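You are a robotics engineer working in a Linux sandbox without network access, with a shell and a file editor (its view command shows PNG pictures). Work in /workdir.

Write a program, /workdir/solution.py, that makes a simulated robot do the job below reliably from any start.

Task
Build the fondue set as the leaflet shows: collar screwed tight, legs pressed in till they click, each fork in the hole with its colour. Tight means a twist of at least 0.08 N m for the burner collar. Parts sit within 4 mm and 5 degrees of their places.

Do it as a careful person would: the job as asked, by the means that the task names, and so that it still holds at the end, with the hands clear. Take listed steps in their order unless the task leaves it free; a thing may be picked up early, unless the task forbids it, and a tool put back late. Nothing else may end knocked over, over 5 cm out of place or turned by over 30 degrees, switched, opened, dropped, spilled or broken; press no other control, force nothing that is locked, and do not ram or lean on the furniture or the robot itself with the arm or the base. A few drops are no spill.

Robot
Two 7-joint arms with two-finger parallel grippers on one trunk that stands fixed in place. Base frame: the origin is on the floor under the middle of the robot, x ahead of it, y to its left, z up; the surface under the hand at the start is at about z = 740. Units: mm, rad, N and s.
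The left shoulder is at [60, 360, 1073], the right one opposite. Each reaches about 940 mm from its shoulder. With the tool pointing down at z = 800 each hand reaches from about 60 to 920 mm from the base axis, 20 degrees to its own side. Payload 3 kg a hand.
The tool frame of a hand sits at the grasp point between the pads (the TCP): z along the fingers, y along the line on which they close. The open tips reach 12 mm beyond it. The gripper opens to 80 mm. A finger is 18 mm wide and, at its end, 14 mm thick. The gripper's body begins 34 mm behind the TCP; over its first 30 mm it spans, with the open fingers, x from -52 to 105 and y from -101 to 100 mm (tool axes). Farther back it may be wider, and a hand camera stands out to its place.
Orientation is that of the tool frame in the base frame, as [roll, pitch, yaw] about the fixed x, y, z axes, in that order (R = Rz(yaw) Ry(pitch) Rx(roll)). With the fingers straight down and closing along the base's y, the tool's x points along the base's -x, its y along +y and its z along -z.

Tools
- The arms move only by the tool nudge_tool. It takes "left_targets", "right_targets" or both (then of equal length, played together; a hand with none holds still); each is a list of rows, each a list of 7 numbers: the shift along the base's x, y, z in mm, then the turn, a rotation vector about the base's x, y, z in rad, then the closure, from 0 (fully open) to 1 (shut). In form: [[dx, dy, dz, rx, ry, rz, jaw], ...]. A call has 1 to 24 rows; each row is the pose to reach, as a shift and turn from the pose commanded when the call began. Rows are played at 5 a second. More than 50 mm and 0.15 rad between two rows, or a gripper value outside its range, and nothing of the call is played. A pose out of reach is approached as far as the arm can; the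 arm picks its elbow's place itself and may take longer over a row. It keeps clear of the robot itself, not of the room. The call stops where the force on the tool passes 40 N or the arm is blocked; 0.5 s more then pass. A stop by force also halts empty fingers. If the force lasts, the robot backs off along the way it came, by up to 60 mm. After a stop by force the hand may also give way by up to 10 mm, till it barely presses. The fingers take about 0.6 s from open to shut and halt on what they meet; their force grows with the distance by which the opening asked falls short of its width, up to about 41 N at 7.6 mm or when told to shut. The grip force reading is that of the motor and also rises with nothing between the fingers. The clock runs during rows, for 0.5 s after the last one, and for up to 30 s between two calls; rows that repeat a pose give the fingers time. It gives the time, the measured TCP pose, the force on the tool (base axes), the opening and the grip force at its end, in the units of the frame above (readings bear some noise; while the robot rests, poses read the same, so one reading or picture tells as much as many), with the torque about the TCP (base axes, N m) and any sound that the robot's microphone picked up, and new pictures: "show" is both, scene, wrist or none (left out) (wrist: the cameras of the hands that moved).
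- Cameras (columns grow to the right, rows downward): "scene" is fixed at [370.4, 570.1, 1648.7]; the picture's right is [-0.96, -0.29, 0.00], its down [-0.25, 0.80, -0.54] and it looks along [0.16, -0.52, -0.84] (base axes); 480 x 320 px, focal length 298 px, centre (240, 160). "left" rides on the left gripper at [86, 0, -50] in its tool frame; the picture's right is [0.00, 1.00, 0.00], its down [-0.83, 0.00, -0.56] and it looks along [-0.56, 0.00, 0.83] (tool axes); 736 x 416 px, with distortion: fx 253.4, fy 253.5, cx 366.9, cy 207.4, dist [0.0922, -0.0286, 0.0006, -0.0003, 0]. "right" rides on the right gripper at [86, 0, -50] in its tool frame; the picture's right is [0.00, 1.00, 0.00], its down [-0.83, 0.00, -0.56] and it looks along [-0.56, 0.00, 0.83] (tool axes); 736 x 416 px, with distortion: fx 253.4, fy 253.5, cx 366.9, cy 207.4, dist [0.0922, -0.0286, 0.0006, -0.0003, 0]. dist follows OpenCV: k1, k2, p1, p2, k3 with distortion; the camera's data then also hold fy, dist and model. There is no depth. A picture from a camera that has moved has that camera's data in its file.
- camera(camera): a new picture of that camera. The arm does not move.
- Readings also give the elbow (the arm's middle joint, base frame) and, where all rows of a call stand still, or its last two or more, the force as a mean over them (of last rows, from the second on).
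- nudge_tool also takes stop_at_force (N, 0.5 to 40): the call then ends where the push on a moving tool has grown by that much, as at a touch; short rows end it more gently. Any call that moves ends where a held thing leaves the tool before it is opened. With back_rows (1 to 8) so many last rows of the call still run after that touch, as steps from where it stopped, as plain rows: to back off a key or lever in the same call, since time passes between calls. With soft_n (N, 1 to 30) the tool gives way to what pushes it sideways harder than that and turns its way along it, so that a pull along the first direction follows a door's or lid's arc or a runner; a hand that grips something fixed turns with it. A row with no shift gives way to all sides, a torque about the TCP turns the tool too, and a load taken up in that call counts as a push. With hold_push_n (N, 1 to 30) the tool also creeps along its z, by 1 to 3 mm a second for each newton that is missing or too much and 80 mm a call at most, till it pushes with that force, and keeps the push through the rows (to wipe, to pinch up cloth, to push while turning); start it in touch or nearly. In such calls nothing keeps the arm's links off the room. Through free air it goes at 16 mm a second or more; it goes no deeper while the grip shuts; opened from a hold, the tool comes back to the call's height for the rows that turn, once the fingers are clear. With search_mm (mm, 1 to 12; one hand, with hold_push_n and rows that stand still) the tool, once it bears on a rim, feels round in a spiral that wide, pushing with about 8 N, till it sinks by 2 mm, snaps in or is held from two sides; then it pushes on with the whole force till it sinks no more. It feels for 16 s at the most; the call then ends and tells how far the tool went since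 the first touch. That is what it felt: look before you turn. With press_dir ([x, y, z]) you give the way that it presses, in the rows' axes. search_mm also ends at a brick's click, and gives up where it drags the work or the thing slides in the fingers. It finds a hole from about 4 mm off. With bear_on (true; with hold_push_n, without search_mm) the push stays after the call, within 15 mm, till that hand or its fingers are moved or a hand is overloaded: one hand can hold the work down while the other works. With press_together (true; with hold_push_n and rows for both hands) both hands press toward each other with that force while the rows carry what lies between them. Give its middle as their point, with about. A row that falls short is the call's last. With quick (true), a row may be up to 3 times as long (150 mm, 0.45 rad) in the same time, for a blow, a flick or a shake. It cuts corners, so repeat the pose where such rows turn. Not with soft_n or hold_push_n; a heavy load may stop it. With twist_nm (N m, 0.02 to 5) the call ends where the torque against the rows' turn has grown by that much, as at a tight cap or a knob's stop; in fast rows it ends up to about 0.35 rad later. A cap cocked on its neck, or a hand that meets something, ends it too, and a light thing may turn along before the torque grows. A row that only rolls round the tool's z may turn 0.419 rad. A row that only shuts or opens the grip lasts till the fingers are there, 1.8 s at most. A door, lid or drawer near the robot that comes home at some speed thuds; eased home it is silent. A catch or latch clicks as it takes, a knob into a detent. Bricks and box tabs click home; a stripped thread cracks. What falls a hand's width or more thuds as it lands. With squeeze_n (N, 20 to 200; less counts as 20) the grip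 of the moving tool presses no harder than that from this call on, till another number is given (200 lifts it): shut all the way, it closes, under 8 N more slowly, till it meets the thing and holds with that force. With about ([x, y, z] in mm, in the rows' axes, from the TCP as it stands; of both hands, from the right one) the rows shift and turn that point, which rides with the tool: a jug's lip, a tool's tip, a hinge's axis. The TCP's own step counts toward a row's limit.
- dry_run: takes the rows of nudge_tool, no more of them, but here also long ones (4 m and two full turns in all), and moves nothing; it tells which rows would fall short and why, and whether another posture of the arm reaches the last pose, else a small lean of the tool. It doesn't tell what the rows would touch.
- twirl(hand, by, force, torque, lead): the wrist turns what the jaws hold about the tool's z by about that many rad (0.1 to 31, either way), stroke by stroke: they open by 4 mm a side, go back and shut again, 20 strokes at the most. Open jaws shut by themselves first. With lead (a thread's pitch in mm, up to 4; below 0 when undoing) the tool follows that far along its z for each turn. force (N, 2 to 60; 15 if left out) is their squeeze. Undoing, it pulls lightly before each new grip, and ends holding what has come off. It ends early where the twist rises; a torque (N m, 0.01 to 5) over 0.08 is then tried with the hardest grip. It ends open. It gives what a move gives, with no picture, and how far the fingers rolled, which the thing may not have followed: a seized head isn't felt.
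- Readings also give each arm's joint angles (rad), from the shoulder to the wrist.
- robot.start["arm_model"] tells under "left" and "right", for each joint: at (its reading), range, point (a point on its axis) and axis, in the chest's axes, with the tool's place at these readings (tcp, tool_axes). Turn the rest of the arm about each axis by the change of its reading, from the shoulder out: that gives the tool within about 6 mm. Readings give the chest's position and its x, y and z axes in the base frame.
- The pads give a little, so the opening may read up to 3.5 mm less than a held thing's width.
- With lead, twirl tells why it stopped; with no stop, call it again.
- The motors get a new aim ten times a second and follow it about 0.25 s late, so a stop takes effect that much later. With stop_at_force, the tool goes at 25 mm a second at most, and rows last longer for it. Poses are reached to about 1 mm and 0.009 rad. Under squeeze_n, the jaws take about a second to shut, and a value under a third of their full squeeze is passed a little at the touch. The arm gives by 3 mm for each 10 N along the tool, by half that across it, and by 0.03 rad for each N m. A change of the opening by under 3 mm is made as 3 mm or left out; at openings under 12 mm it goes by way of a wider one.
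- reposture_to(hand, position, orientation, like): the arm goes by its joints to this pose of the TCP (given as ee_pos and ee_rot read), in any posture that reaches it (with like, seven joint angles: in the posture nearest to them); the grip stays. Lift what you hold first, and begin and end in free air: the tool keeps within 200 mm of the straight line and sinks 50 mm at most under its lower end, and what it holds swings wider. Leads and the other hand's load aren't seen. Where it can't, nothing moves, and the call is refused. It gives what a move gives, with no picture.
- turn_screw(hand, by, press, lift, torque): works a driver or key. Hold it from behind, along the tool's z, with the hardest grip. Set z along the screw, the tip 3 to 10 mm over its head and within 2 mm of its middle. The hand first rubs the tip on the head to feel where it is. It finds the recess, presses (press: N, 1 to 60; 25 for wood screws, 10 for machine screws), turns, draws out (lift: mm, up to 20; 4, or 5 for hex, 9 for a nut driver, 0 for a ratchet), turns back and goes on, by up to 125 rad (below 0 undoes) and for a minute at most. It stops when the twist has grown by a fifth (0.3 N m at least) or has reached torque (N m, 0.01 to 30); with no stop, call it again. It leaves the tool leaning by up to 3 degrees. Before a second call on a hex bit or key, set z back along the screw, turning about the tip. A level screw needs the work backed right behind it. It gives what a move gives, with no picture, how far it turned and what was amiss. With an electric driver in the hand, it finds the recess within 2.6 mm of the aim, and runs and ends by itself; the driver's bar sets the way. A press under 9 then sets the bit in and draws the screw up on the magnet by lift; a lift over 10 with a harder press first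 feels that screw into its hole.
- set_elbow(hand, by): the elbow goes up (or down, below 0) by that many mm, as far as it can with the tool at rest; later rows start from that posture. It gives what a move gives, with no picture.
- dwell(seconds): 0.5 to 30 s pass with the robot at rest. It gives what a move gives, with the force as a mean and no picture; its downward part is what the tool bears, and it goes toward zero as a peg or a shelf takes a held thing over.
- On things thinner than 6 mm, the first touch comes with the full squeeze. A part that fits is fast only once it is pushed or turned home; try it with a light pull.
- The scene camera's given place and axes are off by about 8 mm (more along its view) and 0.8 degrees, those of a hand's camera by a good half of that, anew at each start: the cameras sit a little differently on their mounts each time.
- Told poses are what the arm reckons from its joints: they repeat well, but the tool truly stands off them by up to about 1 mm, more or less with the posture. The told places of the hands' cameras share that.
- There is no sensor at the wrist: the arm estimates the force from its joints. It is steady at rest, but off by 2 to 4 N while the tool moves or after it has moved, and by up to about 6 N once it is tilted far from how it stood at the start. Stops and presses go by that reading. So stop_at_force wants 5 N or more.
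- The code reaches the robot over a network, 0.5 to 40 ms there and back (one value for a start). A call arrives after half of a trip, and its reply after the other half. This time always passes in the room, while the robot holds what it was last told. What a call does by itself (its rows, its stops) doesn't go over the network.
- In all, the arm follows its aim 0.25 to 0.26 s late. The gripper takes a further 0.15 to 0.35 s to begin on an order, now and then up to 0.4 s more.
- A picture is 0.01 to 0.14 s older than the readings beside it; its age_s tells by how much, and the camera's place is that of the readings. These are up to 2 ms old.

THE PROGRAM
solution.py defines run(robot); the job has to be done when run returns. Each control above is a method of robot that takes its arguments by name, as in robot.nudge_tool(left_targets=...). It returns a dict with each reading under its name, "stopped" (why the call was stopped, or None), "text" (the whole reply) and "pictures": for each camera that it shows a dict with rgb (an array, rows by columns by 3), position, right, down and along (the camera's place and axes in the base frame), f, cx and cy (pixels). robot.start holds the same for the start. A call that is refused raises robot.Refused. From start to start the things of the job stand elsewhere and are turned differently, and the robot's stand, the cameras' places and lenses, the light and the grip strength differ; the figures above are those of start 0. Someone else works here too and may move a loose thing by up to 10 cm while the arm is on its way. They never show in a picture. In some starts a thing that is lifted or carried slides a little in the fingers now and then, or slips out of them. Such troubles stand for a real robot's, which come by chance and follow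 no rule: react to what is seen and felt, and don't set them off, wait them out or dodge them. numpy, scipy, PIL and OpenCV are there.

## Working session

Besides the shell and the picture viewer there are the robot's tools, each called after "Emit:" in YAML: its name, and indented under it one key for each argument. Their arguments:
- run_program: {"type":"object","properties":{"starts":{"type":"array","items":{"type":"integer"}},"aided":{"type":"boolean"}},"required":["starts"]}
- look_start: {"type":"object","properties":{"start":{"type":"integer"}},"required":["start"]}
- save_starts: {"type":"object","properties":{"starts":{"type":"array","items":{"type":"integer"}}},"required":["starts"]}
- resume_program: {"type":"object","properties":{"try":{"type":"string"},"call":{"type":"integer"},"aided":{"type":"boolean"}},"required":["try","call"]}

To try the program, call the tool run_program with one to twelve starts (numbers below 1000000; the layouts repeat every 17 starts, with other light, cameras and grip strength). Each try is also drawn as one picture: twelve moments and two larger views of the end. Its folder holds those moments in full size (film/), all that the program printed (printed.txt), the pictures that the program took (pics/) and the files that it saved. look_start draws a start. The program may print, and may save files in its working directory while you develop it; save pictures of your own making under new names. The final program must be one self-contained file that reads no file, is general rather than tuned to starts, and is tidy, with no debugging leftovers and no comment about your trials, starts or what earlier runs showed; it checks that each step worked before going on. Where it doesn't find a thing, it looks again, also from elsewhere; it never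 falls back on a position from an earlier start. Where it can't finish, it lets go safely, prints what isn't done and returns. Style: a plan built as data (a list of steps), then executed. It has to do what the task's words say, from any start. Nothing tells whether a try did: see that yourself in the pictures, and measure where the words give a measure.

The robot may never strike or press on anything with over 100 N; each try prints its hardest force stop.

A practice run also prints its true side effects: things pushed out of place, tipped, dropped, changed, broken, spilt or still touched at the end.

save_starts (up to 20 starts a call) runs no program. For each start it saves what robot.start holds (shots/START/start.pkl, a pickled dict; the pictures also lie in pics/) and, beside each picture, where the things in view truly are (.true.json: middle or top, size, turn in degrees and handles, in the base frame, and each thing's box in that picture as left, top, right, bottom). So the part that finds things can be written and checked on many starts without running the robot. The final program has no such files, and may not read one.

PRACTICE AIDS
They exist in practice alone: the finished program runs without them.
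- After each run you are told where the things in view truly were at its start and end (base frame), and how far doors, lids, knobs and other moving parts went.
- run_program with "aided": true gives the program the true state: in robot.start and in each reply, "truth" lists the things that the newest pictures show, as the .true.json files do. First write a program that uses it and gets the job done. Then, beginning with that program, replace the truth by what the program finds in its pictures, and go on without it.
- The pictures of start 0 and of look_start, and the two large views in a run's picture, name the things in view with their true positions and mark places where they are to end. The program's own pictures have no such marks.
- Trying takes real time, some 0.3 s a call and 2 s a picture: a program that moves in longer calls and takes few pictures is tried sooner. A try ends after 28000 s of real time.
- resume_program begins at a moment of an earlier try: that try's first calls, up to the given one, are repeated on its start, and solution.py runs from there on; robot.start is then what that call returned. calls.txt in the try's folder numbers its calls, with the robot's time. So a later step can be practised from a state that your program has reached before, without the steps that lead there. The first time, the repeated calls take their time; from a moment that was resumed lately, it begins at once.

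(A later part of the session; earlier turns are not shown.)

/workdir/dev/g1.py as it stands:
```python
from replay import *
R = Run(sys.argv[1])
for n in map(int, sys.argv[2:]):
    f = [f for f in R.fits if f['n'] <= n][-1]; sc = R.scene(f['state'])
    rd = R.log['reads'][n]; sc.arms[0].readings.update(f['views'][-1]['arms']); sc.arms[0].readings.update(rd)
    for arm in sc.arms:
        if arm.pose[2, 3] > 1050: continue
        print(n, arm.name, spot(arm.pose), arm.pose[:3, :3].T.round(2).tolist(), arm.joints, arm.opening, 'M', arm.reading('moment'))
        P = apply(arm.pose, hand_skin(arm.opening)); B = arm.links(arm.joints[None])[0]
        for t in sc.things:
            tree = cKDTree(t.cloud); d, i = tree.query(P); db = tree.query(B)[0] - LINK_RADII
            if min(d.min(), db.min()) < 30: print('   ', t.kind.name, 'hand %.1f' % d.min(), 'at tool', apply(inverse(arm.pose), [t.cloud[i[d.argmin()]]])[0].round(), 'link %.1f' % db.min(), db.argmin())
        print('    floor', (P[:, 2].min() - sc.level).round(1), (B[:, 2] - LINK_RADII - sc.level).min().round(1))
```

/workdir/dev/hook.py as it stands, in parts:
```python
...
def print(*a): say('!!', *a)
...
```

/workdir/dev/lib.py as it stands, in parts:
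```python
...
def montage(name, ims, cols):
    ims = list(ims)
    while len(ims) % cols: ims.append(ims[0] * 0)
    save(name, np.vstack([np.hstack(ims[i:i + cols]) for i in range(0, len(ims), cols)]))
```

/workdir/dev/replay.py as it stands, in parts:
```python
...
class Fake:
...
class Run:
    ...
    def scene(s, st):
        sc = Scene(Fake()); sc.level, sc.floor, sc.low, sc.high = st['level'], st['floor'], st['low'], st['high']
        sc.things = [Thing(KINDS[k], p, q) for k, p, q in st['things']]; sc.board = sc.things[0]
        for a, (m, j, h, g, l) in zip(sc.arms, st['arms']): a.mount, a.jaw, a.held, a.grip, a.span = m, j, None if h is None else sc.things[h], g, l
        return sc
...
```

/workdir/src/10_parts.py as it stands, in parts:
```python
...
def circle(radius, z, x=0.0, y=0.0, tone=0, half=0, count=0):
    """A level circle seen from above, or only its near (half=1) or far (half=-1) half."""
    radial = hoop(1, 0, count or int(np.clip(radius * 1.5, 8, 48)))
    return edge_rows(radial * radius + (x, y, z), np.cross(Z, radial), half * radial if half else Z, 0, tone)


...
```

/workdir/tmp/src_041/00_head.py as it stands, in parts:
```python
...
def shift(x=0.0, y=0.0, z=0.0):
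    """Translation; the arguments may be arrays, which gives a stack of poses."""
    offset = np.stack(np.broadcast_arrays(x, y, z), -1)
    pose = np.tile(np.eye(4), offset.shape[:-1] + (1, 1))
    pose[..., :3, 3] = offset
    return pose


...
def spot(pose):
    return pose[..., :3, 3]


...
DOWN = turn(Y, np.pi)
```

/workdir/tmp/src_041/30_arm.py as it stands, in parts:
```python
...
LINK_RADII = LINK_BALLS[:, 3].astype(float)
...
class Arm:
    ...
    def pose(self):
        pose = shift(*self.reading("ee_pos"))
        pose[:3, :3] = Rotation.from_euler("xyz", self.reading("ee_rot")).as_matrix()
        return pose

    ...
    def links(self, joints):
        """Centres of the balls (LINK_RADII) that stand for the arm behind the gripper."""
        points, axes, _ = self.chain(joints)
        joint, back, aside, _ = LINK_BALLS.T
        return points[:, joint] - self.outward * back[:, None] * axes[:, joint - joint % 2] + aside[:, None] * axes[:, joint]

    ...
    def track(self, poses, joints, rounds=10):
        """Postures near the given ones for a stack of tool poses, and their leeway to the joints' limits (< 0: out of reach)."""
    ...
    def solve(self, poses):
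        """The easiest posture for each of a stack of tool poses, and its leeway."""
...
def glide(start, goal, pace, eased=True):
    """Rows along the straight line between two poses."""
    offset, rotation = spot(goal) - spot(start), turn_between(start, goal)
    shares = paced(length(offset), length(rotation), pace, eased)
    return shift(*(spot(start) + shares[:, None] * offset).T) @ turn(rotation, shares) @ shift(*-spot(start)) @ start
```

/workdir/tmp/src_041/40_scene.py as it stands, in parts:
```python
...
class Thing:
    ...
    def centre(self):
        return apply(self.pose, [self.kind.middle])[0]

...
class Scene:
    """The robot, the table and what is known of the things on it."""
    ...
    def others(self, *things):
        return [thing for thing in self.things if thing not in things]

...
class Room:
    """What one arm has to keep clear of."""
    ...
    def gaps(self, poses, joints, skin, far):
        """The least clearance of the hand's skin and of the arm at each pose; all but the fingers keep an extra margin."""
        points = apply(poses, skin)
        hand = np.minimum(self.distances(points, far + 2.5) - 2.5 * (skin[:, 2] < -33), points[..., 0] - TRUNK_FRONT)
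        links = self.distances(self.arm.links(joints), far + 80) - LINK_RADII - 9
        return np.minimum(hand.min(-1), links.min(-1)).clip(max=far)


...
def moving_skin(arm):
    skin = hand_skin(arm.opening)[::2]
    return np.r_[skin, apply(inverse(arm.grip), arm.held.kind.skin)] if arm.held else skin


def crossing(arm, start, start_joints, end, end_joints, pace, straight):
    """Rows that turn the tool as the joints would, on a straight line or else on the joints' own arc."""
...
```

View /workdir/tmp/a.png

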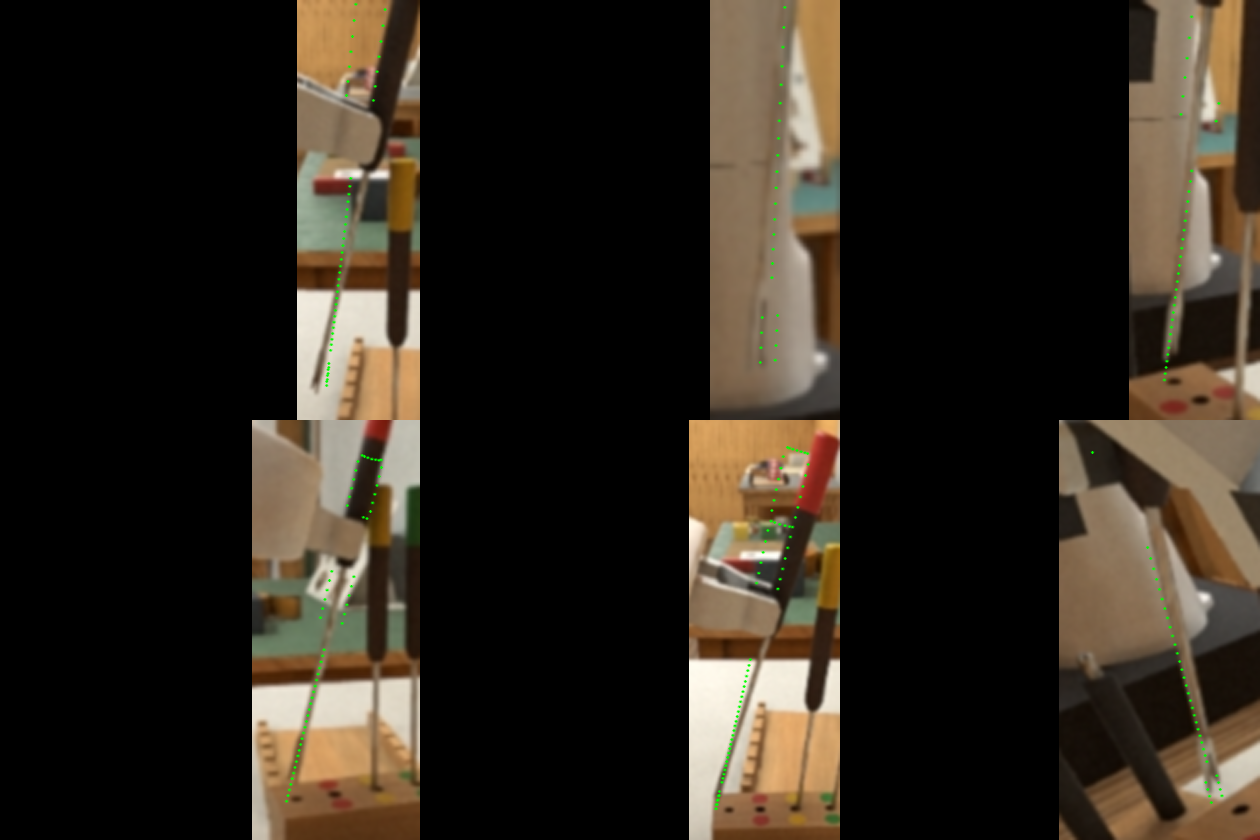

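```bash
cd /workdir/dev; cat > t71.py <<'E'
from replay import *
R = Run('043_start112')
n, st = R.log['states']['r559']
sc = R.scene(st)
for t, l in zip(sc.things, st['lost']): t.lost = l
for k in sorted(R.log['reads']):
    if k <= 559: sc.arms[0].readings.update(R.log['reads'][k])
for arm in sc.arms:
    print(arm.name, spot(arm.pose), arm.pose[:3, :3].T.round(2).tolist(), arm.joints, arm.low, arm.high)
arm = sc.arms[1]
room = Room(sc, arm, sc.others(arm.held))
print('gap', room.gaps(arm.pose[None], arm.joints[None], moving_skin(arm), 100), 'leeway', arm.track(arm.pose[None], arm.joints[None])[1])
home = shift(370, max(620 * arm.side, sc.low[1] + 190), sc.level + 360) @ DOWN
goal = home; posture = arm.solve(goal[None])[0][0]; print(posture, 'goal gap', room.gaps(goal[None], posture[None], moving_skin(arm), 100))
start, skin = arm.pose, moving_skin(arm)
margin, pace = 35, 44
ends, postures = np.array([start, goal]), np.array([arm.joints, posture])
heights = spot(ends)[:, 2]
for rise, sag, (straight, pull) in product((0, 30, 65, 100, 135, 175, 240), (0,), ((True, 0), (False, 0), (False, 0.15))):
    vias = ends.copy()
    vias[:, :2, 3] += pull * (arm.shoulder[:2] + (420, 0) - spot(ends)[:, :2])
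    vias[:, 2, 3] = heights.max() + rise + sag * (heights - heights.max())
    tops, leeway = arm.track(vias, postures)
    if leeway.min() < 0.02: print(rise, straight, pull, 'leeway', leeway); continue
    up, down = glide(start, vias[0], pace), glide(vias[1], goal, pace)
    rising, sinking = np.linspace(postures[0], tops[0], len(up)), np.linspace(tops[1], posture, len(down))
    across, joints = crossing(arm, vias[0], tops[0], vias[1], tops[1], pace, straight)
    joints, leeway = arm.track(across, joints)
    print(rise, straight, pull, 'leeway %.2f' % leeway.min(), 'gap', room.gaps(across, joints, skin, margin).min().round(1), [room.gaps(*way, skin, 10).min().round(1) for way in ((up, rising), (down, sinking))])
E
python3 t71.py; sed -n '550,562p' /workdir/runs/043_start112/calls.txt | cut -c1-200
```

```text
left [ 369.9  620.3 1099.8] [[-1.0, 0.0, -0.0], [0.0, 1.0, -0.0], [0.0, -0.0, -1.0]] [-0.67 -0.46 -0.02  2.46 -0.01  1.14 -0.69] [-2.86 -1.73 -2.86  0.1  -2.86 -0.58 -3.65] [2.86 1.73 2.86 3.04 2.86 3.12 2.08]
right [ 580.3 -122.9  882.6] [[0.25, 0.95, 0.2], [0.97, -0.26, -0.0], [0.05, 0.2, -0.98]] [ 0.6   0.32 -0.19  2.21  0.44  0.52  1.89] [-2.86 -1.73 -2.86  0.1  -2.86 -0.58 -3.65] [2.86 1.73 2.86 3.04 2.86 3.12 2.08]
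gap [100.] leeway [0.23]
[-0.44 -0.68 -0.    2.62 -0.    1.19 -0.44] goal gap [63.]
0 True 0 leeway [-0.04  0.41]
0 False 0 leeway [-0.04  0.41]
0 False 0.15 leeway [0.01 0.43]
30 True 0 leeway [-0.06  0.48]
30 False 0 leeway [-0.06  0.48]
30 False 0.15 leeway [-0.01  0.5 ]
65 True 0 leeway [-0.07  0.57]
65 False 0 leeway [-0.07  0.57]
65 False 0.15 leeway [-0.03  0.58]
100 True 0 leeway [-0.09  0.66]
100 False 0 leeway [-0.09  0.66]
100 False 0.15 leeway [-0.04  0.68]
135 True 0 leeway [-0.1   0.76]
135 False 0 leeway [-0.1   0.76]
135 False 0.15 leeway [-0.06  0.78]
175 True 0 leeway [-0.11  0.88]
175 False 0 leeway [-0.11  0.88]
175 False 0.15 leeway [-0.07  0.9 ]
240 True 0 leeway [-0.13  1.11]
240 False 0 leeway [-0.13  1.11]
240 False 0.15 leeway [-0.09  1.12]
550 1053.2 s nudge_tool
551 1055.4 s nudge_tool
552 1055.4 s camera
553 1062.8 s nudge_tool
554 1064.4 s nudge_tool
555 1066.1 s nudge_tool
556 1067.6 s nudge_tool
557 1069.2 s nudge_tool
558 1072.1 s nudge_tool
559 1072.2 s camera
```

```bash
cd /workdir; grep -v '    fit' runs/043_start109/log.txt | cut -c1-240 | awk '{k=$0; sub(/^\[[0-9]+\]/,"",k); if (k!=p) print; p=k}' | sed -n '18,140p'
```

```text
[74]   found red fork 10 [[643.9, 385.3, 759.4]]
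[74]     search yellow fork 10 [0.63, 0.12]
[74]   found yellow fork 10 [[645.8, 487.3, 759.5]]
[74]     search green fork 10 [0.51, 0.31]
[74]   found green fork 10 [[642.6, 317.5, 759.4]]
[74]     search blue fork 10 [0.58, 0.28]
[74]   found blue fork 10 [[645.2, 453.3, 759.5]]
[74]     search white fork 10 [0.54, 0.37]
[74]   found white fork 10 [[643.4, 351.3, 759.4]]
[74]     search purple fork 10 [0.52, 0.26]
[74]   found purple fork 10 [[644.3, 419.2, 759.5]]
[74]     search fuel cup 10 [0.74, 0.12]
[74]   found fuel cup 10 [[516.3, -198.5, 756.0]]
[74]     search burner bowl 10 [0.69, 0.47]
[74]   found burner bowl 10 [[538.8, -302.6, 752.5]]
[74]     search burner collar 10 [0.63, 0.26]
[74]   found burner collar 10 [[469.0, -84.1, 752.1]]
[74]     search snuffer 10 [0.7, 0.27]
[74]   found snuffer 10 [[498.2, 71.0, 752.3]]
[74] === 13 fork rail t=146 real=243
[74]   pick left [818. 351. 762.] cost 0.8 grip [ 0.  0. 36.] z [ 0.  0. -1.] q [ 0.01  0.89  0.    1.21 -0.    1.04 -1.5 ]
[84]   picked: op 44.0 F [ 1.1  1.8 -0.4] M [-0.22  0.03  0.12]
[86]   insert
[96]    l {'stop_at_force': 7} [671.  151.5 800.8] F [-0.2  0.4 -2.3] op 44.0 | stopped in row 11 
[96]   inserted at [ 0.45 -0.57  0.09] F [-0.2  0.4 -2.3]
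[99] === 14 purple fork t=202 real=313
[99]   pick left [644. 420. 759.] cost 3.4 grip [ 10.   0. 200.] z [-0.96  0.   -0.28] q [-0.24  0.18  0.13  2.59  0.17  0.1  -0.31]
[110]   picked: op 10.4 F [0.3 0.2 0.1] M [-0.03  0.11 -0.09]
[112]   set down at [645. 560. 746.]
[116]    l {'stop_at_force': 6} [551.9 559.7 756.5] F [-0.3 -0.8 -0.2] op 10.4 | stopped in row 6 
[118]   pick left [645. 560. 746.] cost 2.0 grip [ 10.   0. 200.] z [-0.96  0.   -0.28] q [-0.54  0.28  0.17  2.44  0.34  0.16 -0.71]
[128]   picked: op 10.6 F [0.1 1.3 0.1] M [-0.13  0.04 -0.04]
[130]   insert
[146]   inserted at [ 3.02 -2.52  2.67] F [-0.6 -0.4 -1.9]
[147]   pressed [721.1 155.3 968. ] [-1.  -0.1  2.2] [-0.18  0.13 -0.02]
[161] === 15 white fork t=310 real=455
[161]   pick left [642. 352. 760.] cost 3.3 grip [ 10.   0. 150.] z [-0.96  0.   -0.28] q [ 0.01  0.26  0.01  2.44  0.02  0.16 -0.03]
[172]   picked: op 10.9 F [-0.4 -0.1  0.3] M [-0.01  0.06  0.08]
[174]   insert
[190]   inserted at [ 3.01 -2.24  2.47] F [ 0.  -1.6 -0.8]
[191]   pressed [697.1 156.  916.5] [-1.1 -1.2  5.7] [-0.19  0.36  0.12]
[205] === 16 blue fork t=397 real=556
[205]   pick left [645. 454. 760.] cost 2.8 grip [ 10.   0. 200.] z [-0.96  0.   -0.28] q [-0.33  0.19  0.16  2.56  0.22  0.12 -0.42]
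[219]   picked: op 10.6 F [-0.1  1.3 -0.1] M [-0.11  0.11 -0.02]
[221]   set down at [680. 560. 746.]
[222]    l {} [581.7 545.2 804.3] F [-0.1  1.8 -0.9] op 0.0 | stopped in row 10 (left hand): the held thing left the tool; the commanded pose is now the measured one
[223] !! Mishap with the blue fork: it slipped out of the fingers.
[231]     fallen blue fork 2 160 0.32 [666. 511. 752.] 85 (8.6, [660.0, 512.0, 746.0], 90)
[239]     fallen blue fork 3 30 0.32 [660. 513. 743.] 89 (3.7, [660.0, 512.0, 746.0], 90)
[239]   found again blue fork [660.1 513.3 745.6] lean 89 board [-22. 506. -19.] (1.3, [660.0, 512.0, 746.0], 90)
[239]   rescue blue fork
[239] !! Mishap with the blue fork: no hand can take it.
[239]   rescue blue fork
[239] !! Mishap with the blue fork: no hand can take it.
[239]   rescue blue fork
[239] !! Mishap with the blue fork: no hand can take it.
[239]   rescue blue fork
[239] !! Mishap with the blue fork: no hand can take it.
[239]   rescue blue fork
[239] !! Mishap with the blue fork: no hand can take it.
[239]   rescue blue fork
[239] !! Mishap with the blue fork: no hand can take it.
[239]   rescue blue fork
[239] !! Mishap with the blue fork: no hand can take it.
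[239]   rescue blue fork
[239] !! Mishap with the blue fork: no hand can take it.
[239]   rescue blue fork
[239] !! Mishap with the blue fork: no hand can take it.
[239] === 17 green fork t=458 real=637
[239]   pick left [642. 318. 760.] cost 1.0 grip [  4.   0. 153.] z [-0.96  0.   -0.28] q [ 0.1   0.27 -0.03  2.45 -0.03  0.14  0.07]
[251]   picked: op 10.9 F [ 0.5  0.6 -0.4] M [-0.07  0.05  0.2 ]
[252]    l {} [597.1 319.6 798. ] F [-0.2  0.  -0.4] op 0.0 | stopped in row 6 (left hand): the held thing left the tool; the commanded pose is now the measured one
[253] !! Mishap with the green fork: it slipped out of the fingers.
[262]     fallen green fork 2 160 0.31 [641. 317. 759.] 90 (1.5, [641.0, 318.0, 760.0], 90)
[266]     fallen green fork 3 30 0.33 [642. 318. 758.] 89 (2.2, [641.0, 318.0, 760.0], 90)
[266]   found again green fork [641.8 317.5 758. ] lean 90 board [-35. 310.  -7.] (2.2, [641.0, 318.0, 760.0], 90)
[266]   pick left [642. 318. 758.] cost 1.0 grip [  4.   0. 138.] z [-0.96  0.   -0.28] q [ 0.1   0.31 -0.02  2.4  -0.03  0.16  0.08]
[277]   picked: op 10.9 F [-0.1  1.1 -1.2] M [ 0.06 -0.08 -0.03]
[279]   insert
[295]   inserted at [ 2.76 -2.44  4.41] F [-0.5 -3.2 -1.3]
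[296]   pressed [650.9 157.3 905.5] [-1.5 -3.2  2.5] [-0.45 -0.03 -0.03]
[308] === 18 yellow fork t=608 real=797
[308]   pick left [645. 490. 760.] cost 1.8 grip [ 10.   0. 200.] z [-0.96  0.   -0.28] q [-0.41  0.2   0.17  2.53  0.28  0.15 -0.55]
[321]   picked: op 10.4 F [ 0.3  0.2 -0.7] M [ 0.    0.09 -0.04]
[323]   insert
[341]   inserted at [ 3.62 -3.65  3.02] F [-0.4 -0.5  0.2]
[342]   pressed [616.7 159.6 968.2] [-1.2 -0.4 11. ] [-0.19  0.37 -0.01]
[354] === 19 red fork t=690 real=888
[354]   pick left [643. 387. 759.] cost 0.8 grip [  4.   0. 153.] z [-0.96  0.   -0.28] q [-0.1   0.27  0.05  2.45  0.08  0.14 -0.16]
[364]   picked: op 10.6 F [0.3 0.4 0.4] M [-0.08 -0.01  0.04]
[366]   insert
[384]   inserted at [ 3.43 -2.52  3.14] F [ 0.7 -1.6 -0.9]
[385]   pressed [598.  158.3 919. ] [-0.7 -0.6  3.7] [-0.27  0.2  -0.03]
[398]   rescue blue fork
[398]   pick left [659. 511. 746.] cost 5.1 grip [ 13.   0. 160.] z [-0.88  0.    0.48] q [-0.23  0.62 -0.01  1.7  -0.12  1.33 -0.18]
[409]   picked: op 10.1 F [-1.4  0.9  1.9] M [-0.07 -0.29  0.09]
[411]   set down at [750. 350. 746.]
[416]    l {'stop_at_force': 6} [749.8 401.9 759.8] F [-0.7  2.2  1.5] op 10.1 | stopped in row 7 
[427]     fallen blue fork 2 160 0.42 [751. 350. 742.] 87 (3.9, [750.0, 349.0, 746.0], 90)
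[431]     fallen blue fork 3 30 0.42 [750. 349. 744.] 89 (2.4, [750.0, 349.0, 746.0], 90)
[431]   found again blue fork [750.4 348.6 745.6] lean 89 board [ 74. 344. -20.] (0.7, [750.0, 349.0, 746.0], 90)
[431]   rescue blue fork
[431]   pick left [750. 349. 746.] cost 1.0 grip [  7.   0. 206.] z [-1.  0. -0.] q [-0.12  0.71 -0.    1.61 -0.02  0.83 -1.67]
[444]   picked: op 10.6 F [-1.3  0.9 -1. ] M [ 0.08 -0.14 -0.05]
[446]   set down at [715. 245. 746.]
[453]    l {'stop_at_force': 6} [813.7 244.9 754.1] F [-1.9  0.5  0.6] op 10.6 | stopped in row 6 
[464]     fallen blue fork 2 160 0.41 [714. 246. 745.] 89 (2.1, [712.0, 245.0, 746.0], 90)
[468]     fallen blue fork 3 30 0.42 [713. 245. 745.] 90 (1.8, [712.0, 245.0, 746.0], 90)
[468]   found again blue fork [713.2 245.5 746.5] lean 90 board [ 39. 240. -19.] (1.4, [712.0, 245.0, 746.0], 90)
[468]   rescue blue fork
[468]   pick left [713. 245. 746.] cost 0.9 grip [  7.   0. 206.] z [-1.  0. -0.] q [ 0.15  0.94 -0.    1.19  0.    1.02  0.14]
[479]   picked: op 10.6 F [-0.5 -0.2 -1. ] M [ 0.04 -0.05  0.1 ]
[481]   set down at [715. 245. 746.]
[498]     fallen blue fork 2 160 0.41 [714. 243. 743.] 87 (3.4, [714.0, 245.0, 746.0], 90)
[502]     fallen blue fork 3 30 0.42 [715. 245. 745.] 90 (1.2, [714.0, 245.0, 746.0], 90)
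[502]   found again blue fork [714.9 245.2 746.8] lean 91 board [ 41. 240. -19.] (1.3, [714.0, 245.0, 746.0], 90)
[502]   rescue blue fork
[502]   pick left [715. 245. 747.] cost 0.9 grip [  7.   0. 206.] z [-1.  0. -0.] q [ 0.15  0.95 -0.    1.17  0.    1.03  0.15]
[513]   picked: op 10.6 F [-0.6  1.4  0.4] M [-0.12 -0.03  0.11]
[515]   set down at [715. 245. 746.]
[531]     fallen blue fork 2 160 0.41 [715. 243. 743.] 87 (3.3, [715.0, 245.0, 746.0], 90)
[535]     fallen blue fork 3 30 0.41 [715. 245. 745.] 90 (0.8, [715.0, 245.0, 746.0], 90)
[535]   found again blue fork [715.3 244.8 746.8] lean 91 board [ 41. 239. -19.] (0.9, [715.0, 245.0, 746.0], 90)
```

```bash
cd /workdir; grep -v '    fit' runs/043_start109/log.txt | cut -c1-330 | grep -n -B6 -A8 -m1 'leant'; tail -5 runs/043_start109/log.txt | cut -c1-300; grep -h '^\[[0-9]*\] END' runs/03[35]*/log.txt | cut -c1-80; grep -c Mishap runs/03[35]*/log.txt; grep -l 'leant' runs/*/log.txt
```

```text
145-[554]    l {'stop_at_force': 6} [813.5 244.9 752.4] F [0.  1.3 0. ] op 10.6 | stopped in row 7 
146-[566]     fallen blue fork 2 160 0.41 [716. 243. 743.] 86 (4.1, [714.0, 245.0, 746.0], 90)
147-[570]     fallen blue fork 3 30 0.41 [715. 246. 745.] 90 (1.2, [714.0, 245.0, 746.0], 90)
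148-[570]   found again blue fork [714.9 245.5 747.6] lean 91 board [ 41. 240. -18.] (1.9, [714.0, 245.0, 746.0], 90)
149-[570]   rescue blue fork
150-[570]   pick left [715. 246. 748.] cost 1.0 grip [  7.   0. 206.] z [-1.  0. -0.] q [ 0.15  0.96 -0.    1.15  0.    1.05  0.14]
151:[578]    l {'stop_at_force': 8.0} [812.5 245.3 752.6] F [-0.7  1.   0.1] op 26.3 | the left forearm leant on something, up to 5 N
152-[578] !! Mishap with the blue fork: the left arm touched something.
153-[579]    l {} [812.  245.4 852.4] F [-1.   1.  -1.3] op 26.3 | the left forearm leant on something, up to 4 N
154-[580]    l {} [813.1 245.2 812.4] F [ 0.8  1.3 -0.5] op 26.3 | the left forearm leant on something, up to 7 N
155-[581]    l {} [819.3 244.3 812.9] F [-0.5  2.4 -1.5] op 26.3 | the left forearm leant on something, up to 43 N / hardest press of base, trunk or arm so far: 38 N / stopped in row 9 (left hand): the arm was blocked (forearm on something outside); the commanded pose is now the measured one
156-[582]    l {'stop_at_force': 8.0} [818.9 244.2 872.2] F [-0.8  0.6 -0.6] op 26.3 | the left forearm leant on something, up to 6 N / hardest press of base, trunk or arm so far: 38 N
157-[582] !! Mishap with the blue fork: the left arm touched something.
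158-[582]   rescue blue fork
159-[582]   pick left [714. 245. 747.] cost 3.4 grip [ 10.   0. 206.] z [-1.  0. -0.] q [ 0.15  0.95 -0.    1.16  0.    1.05  0.15]
  File "solution.py", line 829, in call
    raise Trouble(f"the {self.name} arm touched something")
<run_path>.Trouble: the left arm touched something

[593] END rss=338 t=1207 real=1581
[1128] END t=2198 real=3558
[890] END t=1785 real=2737
[882] END t=1779 real=2759
[843] END t=1685 real=2619
[958] END t=1975 real=3040
[1048] END t=2137 real=3166
[875] END t=1731 real=2613
[942] END t=1875 real=2865
[878] END t=1785 real=2817
[1274] END t=2789 real=4879
[922] END t=1962 real=3306
[885] END t=1810 real=3015
[870] END t=1826 real=3098
[931] END t=1999 real=3283
[1323] END t=2791 real=4426
[912] END t=1951 real=3327
[963] END t=2050 real=3373
[1300] END t=2798 real=4934
[890] END t=1932 real=3287
runs/033_start50/log.txt:0
runs/033_start51/log.txt:0
runs/033_start52/log.txt:0
runs/033_start53/log.txt:0
runs/033_start54/log.txt:0
runs/033_start62/log.txt:0
runs/033_start63/log.txt:0
runs/033_start65/log.txt:0
runs/033_start66/log.txt:0
runs/035_start100/log.txt:4
runs/035_start89/log.txt:2
runs/035_start90/log.txt:0
runs/035_start91/log.txt:1
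runs/035_start92/log.txt:2
runs/035_start93/log.txt:4
runs/035_start94/log.txt:1
runs/035_start95/log.txt:3
runs/035_start98/log.txt:3
runs/035_start99/log.txt:1
runs/018_start0/log.txt
runs/043_start109/log.txt
```

```bash
cd /workdir/dev; python3 g1.py 043_start109 554 577 578 579 580 581 582; ls ../runs/043_start109 ../runs/043_start109/film; grep -v '    fit' ../runs/043_start109/log.txt | cut -c1-250 | sed -n '159,175p'
```

```text
554 left [813.5 244.9 752.4] [[-1.0, 0.01, 0.0], [0.01, 1.0, 0.0], [-0.0, 0.0, -1.0]] [ 0.15  1.14 -0.    1.1   0.    0.91  0.15] 10.6 M [-0.04 -0.02  0.09]
    board hand 25.9 at tool [ 36. -66. -13.] link 109.4 0
    fork rail hand 20.4 at tool [ 41. -74. -33.] link 77.9 0
    pickle bowl hand 4.6 at tool [   8. -102.  -30.] link 95.3 0
    blue fork hand 2.9 at tool [ 10.   7. -27.] link 71.1 0
    floor 0.8 116.3
../runs/043_start109:
calls.txt
film
film.png
log.pkl
log.txt
pics
printed.txt
solution.py

../runs/043_start109/film:
00_0s.png
01_43s.png
02_81s.png
03_131s.png
04_207s.png
05_290s.png
06_405s.png
07_564s.png
08_777s.png
09_913s.png
10_1068s.png
11_1207s.png
[582]   pick left [714. 245. 747.] cost 3.4 grip [ 10.   0. 206.] z [-1.  0. -0.] q [ 0.15  0.95 -0.    1.16  0.    1.05  0.15]
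[583]    l {} [818.9 244.2 872. ] F [-0.8  0.7 -0.7] op 26.3 | hardest press of base, trunk or arm so far: 38 N
[584]    l {} [813.3 244.5 854.7] F [0.1 0.4 0.3] op 26.3 | hardest press of base, trunk or arm so far: 38 N
[586]    l {} [819.1 242.1 814.9] F [-0.3  2.4 -0.6] op 26.3 | the left forearm leant on something, up to 42 N / hardest press of base, trunk or arm so far: 39 N / stopped in row 6 (left hand): the arm was blocked (forearm on something outside); the 
[586] !! Mishap with the blue fork: the left arm touched something.
[586]   rescue blue fork
[586]   pick left [714. 245. 747.] cost 3.7 grip [ 10.   0. 206.] z [-1.  0. -0.] q [ 0.1   0.95  0.07  1.16 -0.06  1.05 -2.97]
[587]    l {} [819.2 241.9 814.9] F [ 0.2  2.4 -0.7] op 26.3 | the left forearm leant on something, up to 7 N / hardest press of base, trunk or arm so far: 39 N
[587] !! Mishap with the blue fork: the left arm touched something.
[587]   rescue blue fork
[587]   pick left [714. 245. 747.] cost 4.2 grip [ 10.   0. 206.] z [-1.  0. -0.] q [ 0.15  0.95 -0.    1.16  0.    1.05  0.15]
[588]    l {} [819.1 241.9 814.8] F [ 0.1  2.2 -0.8] op 26.3 | the left forearm leant on something, up to 7 N / hardest press of base, trunk or arm so far: 39 N
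[588] !! Mishap with the blue fork: the left arm touched something.
[588]   rescue blue fork
[588]   pick left [714. 245. 747.] cost 4.5 grip [ 10.   0. 206.] z [-1.  0. -0.] q [ 0.1   0.95  0.07  1.16 -0.06  1.05 -2.97]
[589]    l {} [819.1 241.9 814.8] F [ 0.1  2.3 -0.6] op 26.3 | the left forearm leant on something, up to 6 N / hardest press of base, trunk or arm so far: 39 N
[589] !! Mishap with the blue fork: the left arm touched something.Traceback (most recent call last):
  File "/workdir/dev/g1.py", line 5, in <module>
    rd = R.log['reads'][n]; sc.arms[0].readings.update(f['views'][-1]['arms']); sc.arms[0].readings.update(rd)
         ~~~~~~~~~~~~~~^^^
KeyError: 577
```

```bash
cd /workdir/dev; cat > t72.py <<'E'
from replay import *
R = Run('043_start109')
f = [f for f in R.fits if f['n'] <= 578][-1]; sc = R.scene(f['state'])
for n in (554, 575, 576, 578, 579, 580, 581):
    if n not in R.log['reads']: continue
    sc.arms[0].readings.update(R.log['reads'][n]); arm = sc.arms[0]
    B = arm.links(arm.joints[None])[0]
    print(n, spot(arm.pose), arm.joints)
    for t in sc.things:
        db = cKDTree(t.cloud).query(B)[0] - LINK_RADII
        if db.min() < 40: print('    ', t.kind.name, t.centre.round(), 'link %.1f' % db.min(), db.argmin(), B[db.argmin()].round())
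print(B.round())
for k, v in R.log['truth'].items():
    if 'fork' in k: print(k, [(n, t['centre'], t['tilt']) for n, t in v if n > 560][-3:])
print(sc.low, sc.high)
E
python3 t72.py; python3 - <<'E'
import cv2
a=[cv2.imread(f'/workdir/runs/043_start109/film/{n}.png') for n in ('10_1068s','11_1207s')]
print(a[0].shape); cv2.imwrite('/workdir/tmp/a.png', cv2.hconcat(a))
E
```

```text
554 [813.5 244.9 752.4] [ 0.15  1.14 -0.    1.1   0.    0.91  0.15]
576 [812.3 245.  777.5] [ 0.29  1.1  -0.22  1.11  0.24  0.97  0.04]
     white fork [710. 151. 873.] link 37.5 3 [728. 249. 985.]
     purple fork [736. 150. 873.] link 36.7 3 [728. 249. 985.]
578 [812.5 245.3 752.6] [ 0.28  1.16 -0.21  1.07  0.24  0.96  0.05]
     white fork [710. 151. 873.] link 39.4 3 [729. 250. 960.]
     purple fork [736. 150. 873.] link 38.3 3 [729. 250. 960.]
579 [812.  245.4 852.4] [ 0.31  0.97 -0.25  1.15  0.24  1.07  0.04]
580 [813.1 245.2 812.4] [ 0.3   1.04 -0.24  1.13  0.25  1.02  0.04]
581 [819.3 244.3 812.9] [ 0.29  1.05 -0.23  1.12  0.26  0.99  0.04]
[[ 819.  246.  964.]
 [ 818.  247. 1014.]
 [ 818.  248. 1059.]
 [ 730.  251. 1020.]
 [ 732.  295. 1019.]
 [ 733.  332. 1019.]
 [ 683.  323. 1052.]
 [ 632.  315. 1084.]
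 [ 581.  292. 1117.]
 [ 529.  265. 1150.]
 [ 479.  262. 1183.]
 [ 356.  234. 1151.]
 [ 366.  287. 1162.]
 [ 375.  340. 1173.]
 [ 305.  285. 1221.]
 [ 231.  308. 1176.]
 [ 156.  331. 1131.]]
fork rail [(591, [670.0, 152.0, 789.0], 0), (592, [670.0, 152.0, 789.0], 0), (593, [670.0, 152.0, 789.0], 0)]
red dipping fork [(591, [598.0, 162.0, 873.0], 7), (592, [598.0, 162.0, 873.0], 7), (593, [598.0, 162.0, 873.0], 7)]
yellow dipping fork [(591, [624.0, 161.0, 873.0], 7), (592, [624.0, 161.0, 873.0], 7), (593, [624.0, 161.0, 873.0], 7)]
green dipping fork [(591, [650.0, 160.0, 873.0], 7), (592, [650.0, 160.0, 873.0], 7), (593, [650.0, 160.0, 873.0], 7)]
blue dipping fork [(591, [714.0, 245.0, 746.0], 90), (592, [714.0, 245.0, 746.0], 90), (593, [714.0, 245.0, 746.0], 90)]
white dipping fork [(591, [702.0, 159.0, 873.0], 7), (592, [702.0, 159.0, 873.0], 7), (593, [702.0, 158.0, 873.0], 7)]
purple dipping fork [(591, [728.0, 143.0, 873.0], 7), (592, [728.0, 143.0, 873.0], 7), (593, [728.0, 143.0, 873.0], 7)]
[ 420. -700.] [1135.  700.]
(400, 640, 3)
```

View /workdir/tmp/a.png

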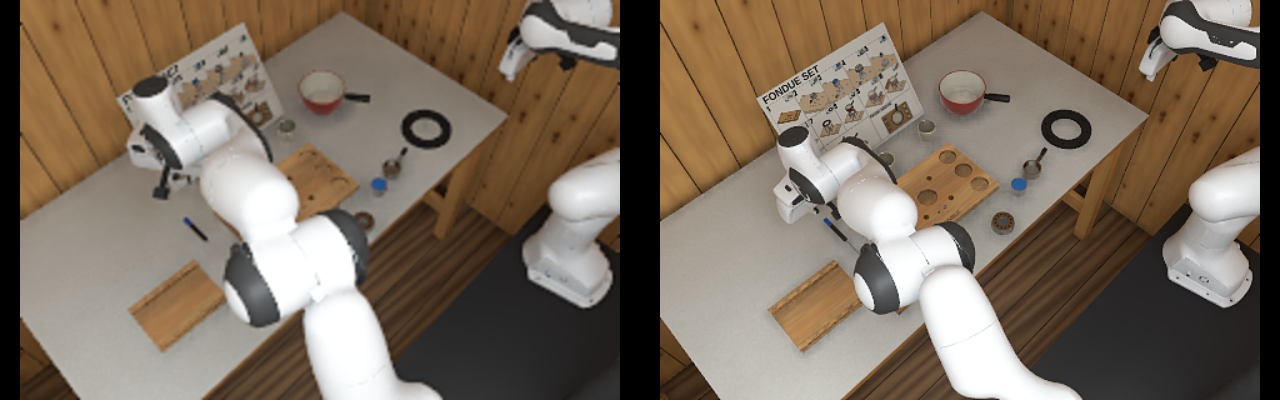

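```bash
cd /workdir/dev; ls ../shots; cat > t73.py <<'E'
from replay import *
ims = []
for s in sorted(map(int, os.listdir('/workdir/shots'))):
    sc = Scene(Fake(s)); print(s, [(a.outward, a.axes[5].round(2).tolist(), a.axes[3].round(2).tolist(), a.zero.round(2).tolist()) for a in sc.arms[:1]])
for s in (0, 7):
    sc = Scene(Fake(s)); P = sc.robot.start['pictures']['scene']
    im = cv2.resize(np.ascontiguousarray(P['rgb']), None, fx=2, fy=2, interpolation=cv2.INTER_CUBIC)
    Rm = np.array([P['right'], P['down'], P['along']])
    for a in sc.arms:
        for k, (c, r) in enumerate(zip(a.links(a.joints[None])[0], LINK_RADII)):
            x, y, d = Rm @ (c - P['position'])
            if d > 50 and k < 11: cv2.circle(im, (int(2 * (P['f'] * x / d + P['cx'])), int(2 * (P['f'] * y / d + P['cy']))), int(2 * P['f'] * r / d), (255, 0, 0), 1)
    ims.append(im)
montage('a', ims, 1)
E
python3 t73.py
```

```text
0
1
10
101
102
103
104
105
106
107
108
109
11
110
111
112
113
114
115
116
12
13
14
15
16
2
3
4
5
6
7
8
9
0 [(np.float64(-1.0), [0.31, 0.95, 0.0], [0.33, 0.94, 0.05], [0.2, -0.34, 0.15, 2.39, 0.06, 1.09, 0.31])]
1 [(np.float64(-1.0), [0.16, 0.99, -0.0], [0.18, 0.98, 0.04], [0.07, -0.32, 0.12, 2.45, 0.04, 1.01, 0.16])]
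2 [(np.float64(-1.0), [0.05, 1.0, 0.0], [0.08, 1.0, 0.03], [-0.01, -0.38, 0.09, 2.57, 0.04, 0.95, 0.05])]
3 [(np.float64(-1.0), [0.65, 0.76, 0.0], [0.66, 0.75, 0.03], [0.62, -0.24, 0.11, 2.31, 0.03, 1.07, 0.71])]
4 [(np.float64(-1.0), [0.35, 0.94, 0.0], [0.35, 0.94, -0.01], [0.23, 0.07, 0.13, 1.98, -0.01, 1.09, 0.36])]
5 [(np.float64(-1.0), [0.24, 0.97, 0.0], [0.27, 0.96, 0.03], [0.14, -0.22, 0.13, 2.45, 0.04, 0.92, 0.25])]
6 [(np.float64(-1.0), [0.22, 0.98, 0.0], [0.22, 0.98, 0.0], [0.14, -0.01, 0.07, 2.15, 0.0, 1.0, 0.22])]
7 [(np.float64(-1.0), [-0.08, 1.0, 0.0], [-0.09, 1.0, -0.0], [-0.06, -0.12, -0.02, 2.32, -0.0, 0.94, -0.08])]
8 [(np.float64(-1.0), [0.37, 0.93, -0.0], [0.36, 0.93, -0.01], [0.31, 0.14, 0.06, 2.13, -0.01, 0.88, 0.38])]
9 [(np.float64(-1.0), [0.06, 1.0, 0.0], [0.08, 1.0, 0.02], [-0.0, -0.25, 0.08, 2.38, 0.02, 1.01, 0.06])]
10 [(np.float64(-1.0), [0.14, 0.99, -0.0], [0.16, 0.99, 0.03], [0.06, -0.32, 0.1, 2.41, 0.04, 1.05, 0.14])]
11 [(np.float64(-1.0), [0.34, 0.94, 0.0], [0.33, 0.94, -0.01], [0.21, 0.1, 0.13, 2.14, -0.02, 0.9, 0.35])]
12 [(np.float64(-1.0), [0.01, 1.0, 0.0], [0.01, 1.0, -0.0], [0.0, 0.03, 0.0, 2.17, -0.0, 0.94, 0.01])]
13 [(np.float64(-1.0), [0.2, 0.98, -0.0], [0.21, 0.98, 0.01], [0.11, -0.11, 0.1, 2.21, 0.02, 1.04, 0.21])]
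14 [(np.float64(-1.0), [0.32, 0.95, 0.0], [0.33, 0.94, 0.02], [0.25, -0.18, 0.09, 2.3, 0.02, 1.03, 0.32])]
15 [(np.float64(-1.0), [0.39, 0.92, 0.0], [0.38, 0.93, -0.02], [0.33, 0.34, 0.06, 1.62, -0.02, 1.17, 0.4])]
16 [(np.float64(-1.0), [0.15, 0.99, 0.0], [0.15, 0.99, -0.01], [0.1, 0.17, 0.05, 2.07, -0.01, 0.9, 0.15])]
101 [(np.float64(-1.0), [0.25, 0.97, 0.0], [0.25, 0.97, -0.01], [0.17, 0.11, 0.08, 2.16, -0.01, 0.87, 0.25])]
102 [(np.float64(-1.0), [0.17, 0.99, -0.0], [0.17, 0.99, -0.0], [0.13, 0.03, 0.04, 1.98, 0.0, 1.13, 0.17])]
103 [(np.float64(-1.0), [0.22, 0.98, 0.0], [0.24, 0.97, 0.03], [0.12, -0.25, 0.12, 2.5, 0.03, 0.89, 0.21])]
104 [(np.float64(-1.0), [0.02, 1.0, 0.0], [0.02, 1.0, 0.01], [-0.04, -0.1, 0.07, 2.27, 0.01, 0.98, 0.02])]
105 [(np.float64(-1.0), [0.47, 0.88, 0.0], [0.47, 0.88, -0.01], [0.37, 0.07, 0.12, 2.14, -0.01, 0.93, 0.49])]
106 [(np.float64(-1.0), [0.28, 0.96, 0.0], [0.28, 0.96, -0.01], [0.19, 0.09, 0.09, 2.19, -0.01, 0.86, 0.29])]
107 [(np.float64(-1.0), [0.05, 1.0, -0.0], [0.07, 1.0, 0.02], [-0.01, -0.3, 0.08, 2.42, 0.03, 1.02, 0.05])]
108 [(np.float64(-1.0), [0.26, 0.97, 0.0], [0.25, 0.97, -0.02], [0.16, 0.17, 0.09, 2.04, -0.02, 0.93, 0.26])]
109 [(np.float64(-1.0), [0.13, 0.99, 0.0], [0.16, 0.99, 0.03], [0.07, -0.37, 0.09, 2.55, 0.04, 0.96, 0.13])]
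110 [(np.float64(-1.0), [0.33, 0.95, 0.0], [0.33, 0.95, 0.0], [0.23, -0.01, 0.1, 2.16, 0.0, 1.0, 0.33])]
111 [(np.float64(-1.0), [0.05, 1.0, 0.0], [0.08, 1.0, 0.04], [-0.01, -0.49, 0.1, 2.64, 0.05, 0.99, 0.05])]
112 [(np.float64(-1.0), [0.04, 1.0, -0.0], [0.07, 1.0, 0.04], [0.0, -0.56, 0.08, 2.77, 0.06, 0.93, 0.04])]
113 [(np.float64(-1.0), [0.36, 0.93, -0.0], [0.36, 0.93, 0.0], [0.29, -0.03, 0.08, 2.28, 0.0, 0.89, 0.37])]
114 [(np.float64(-1.0), [0.35, 0.94, -0.0], [0.36, 0.93, 0.02], [0.26, -0.17, 0.11, 2.49, 0.03, 0.81, 0.35])]
115 [(np.float64(-1.0), [0.2, 0.98, -0.0], [0.2, 0.98, 0.01], [0.12, -0.1, 0.09, 2.15, 0.01, 1.09, 0.2])]
116 [(np.float64(-1.0), [0.18, 0.98, 0.0], [0.18, 0.98, 0.01], [0.11, -0.16, 0.08, 2.31, 0.01, 0.99, 0.18])]
```

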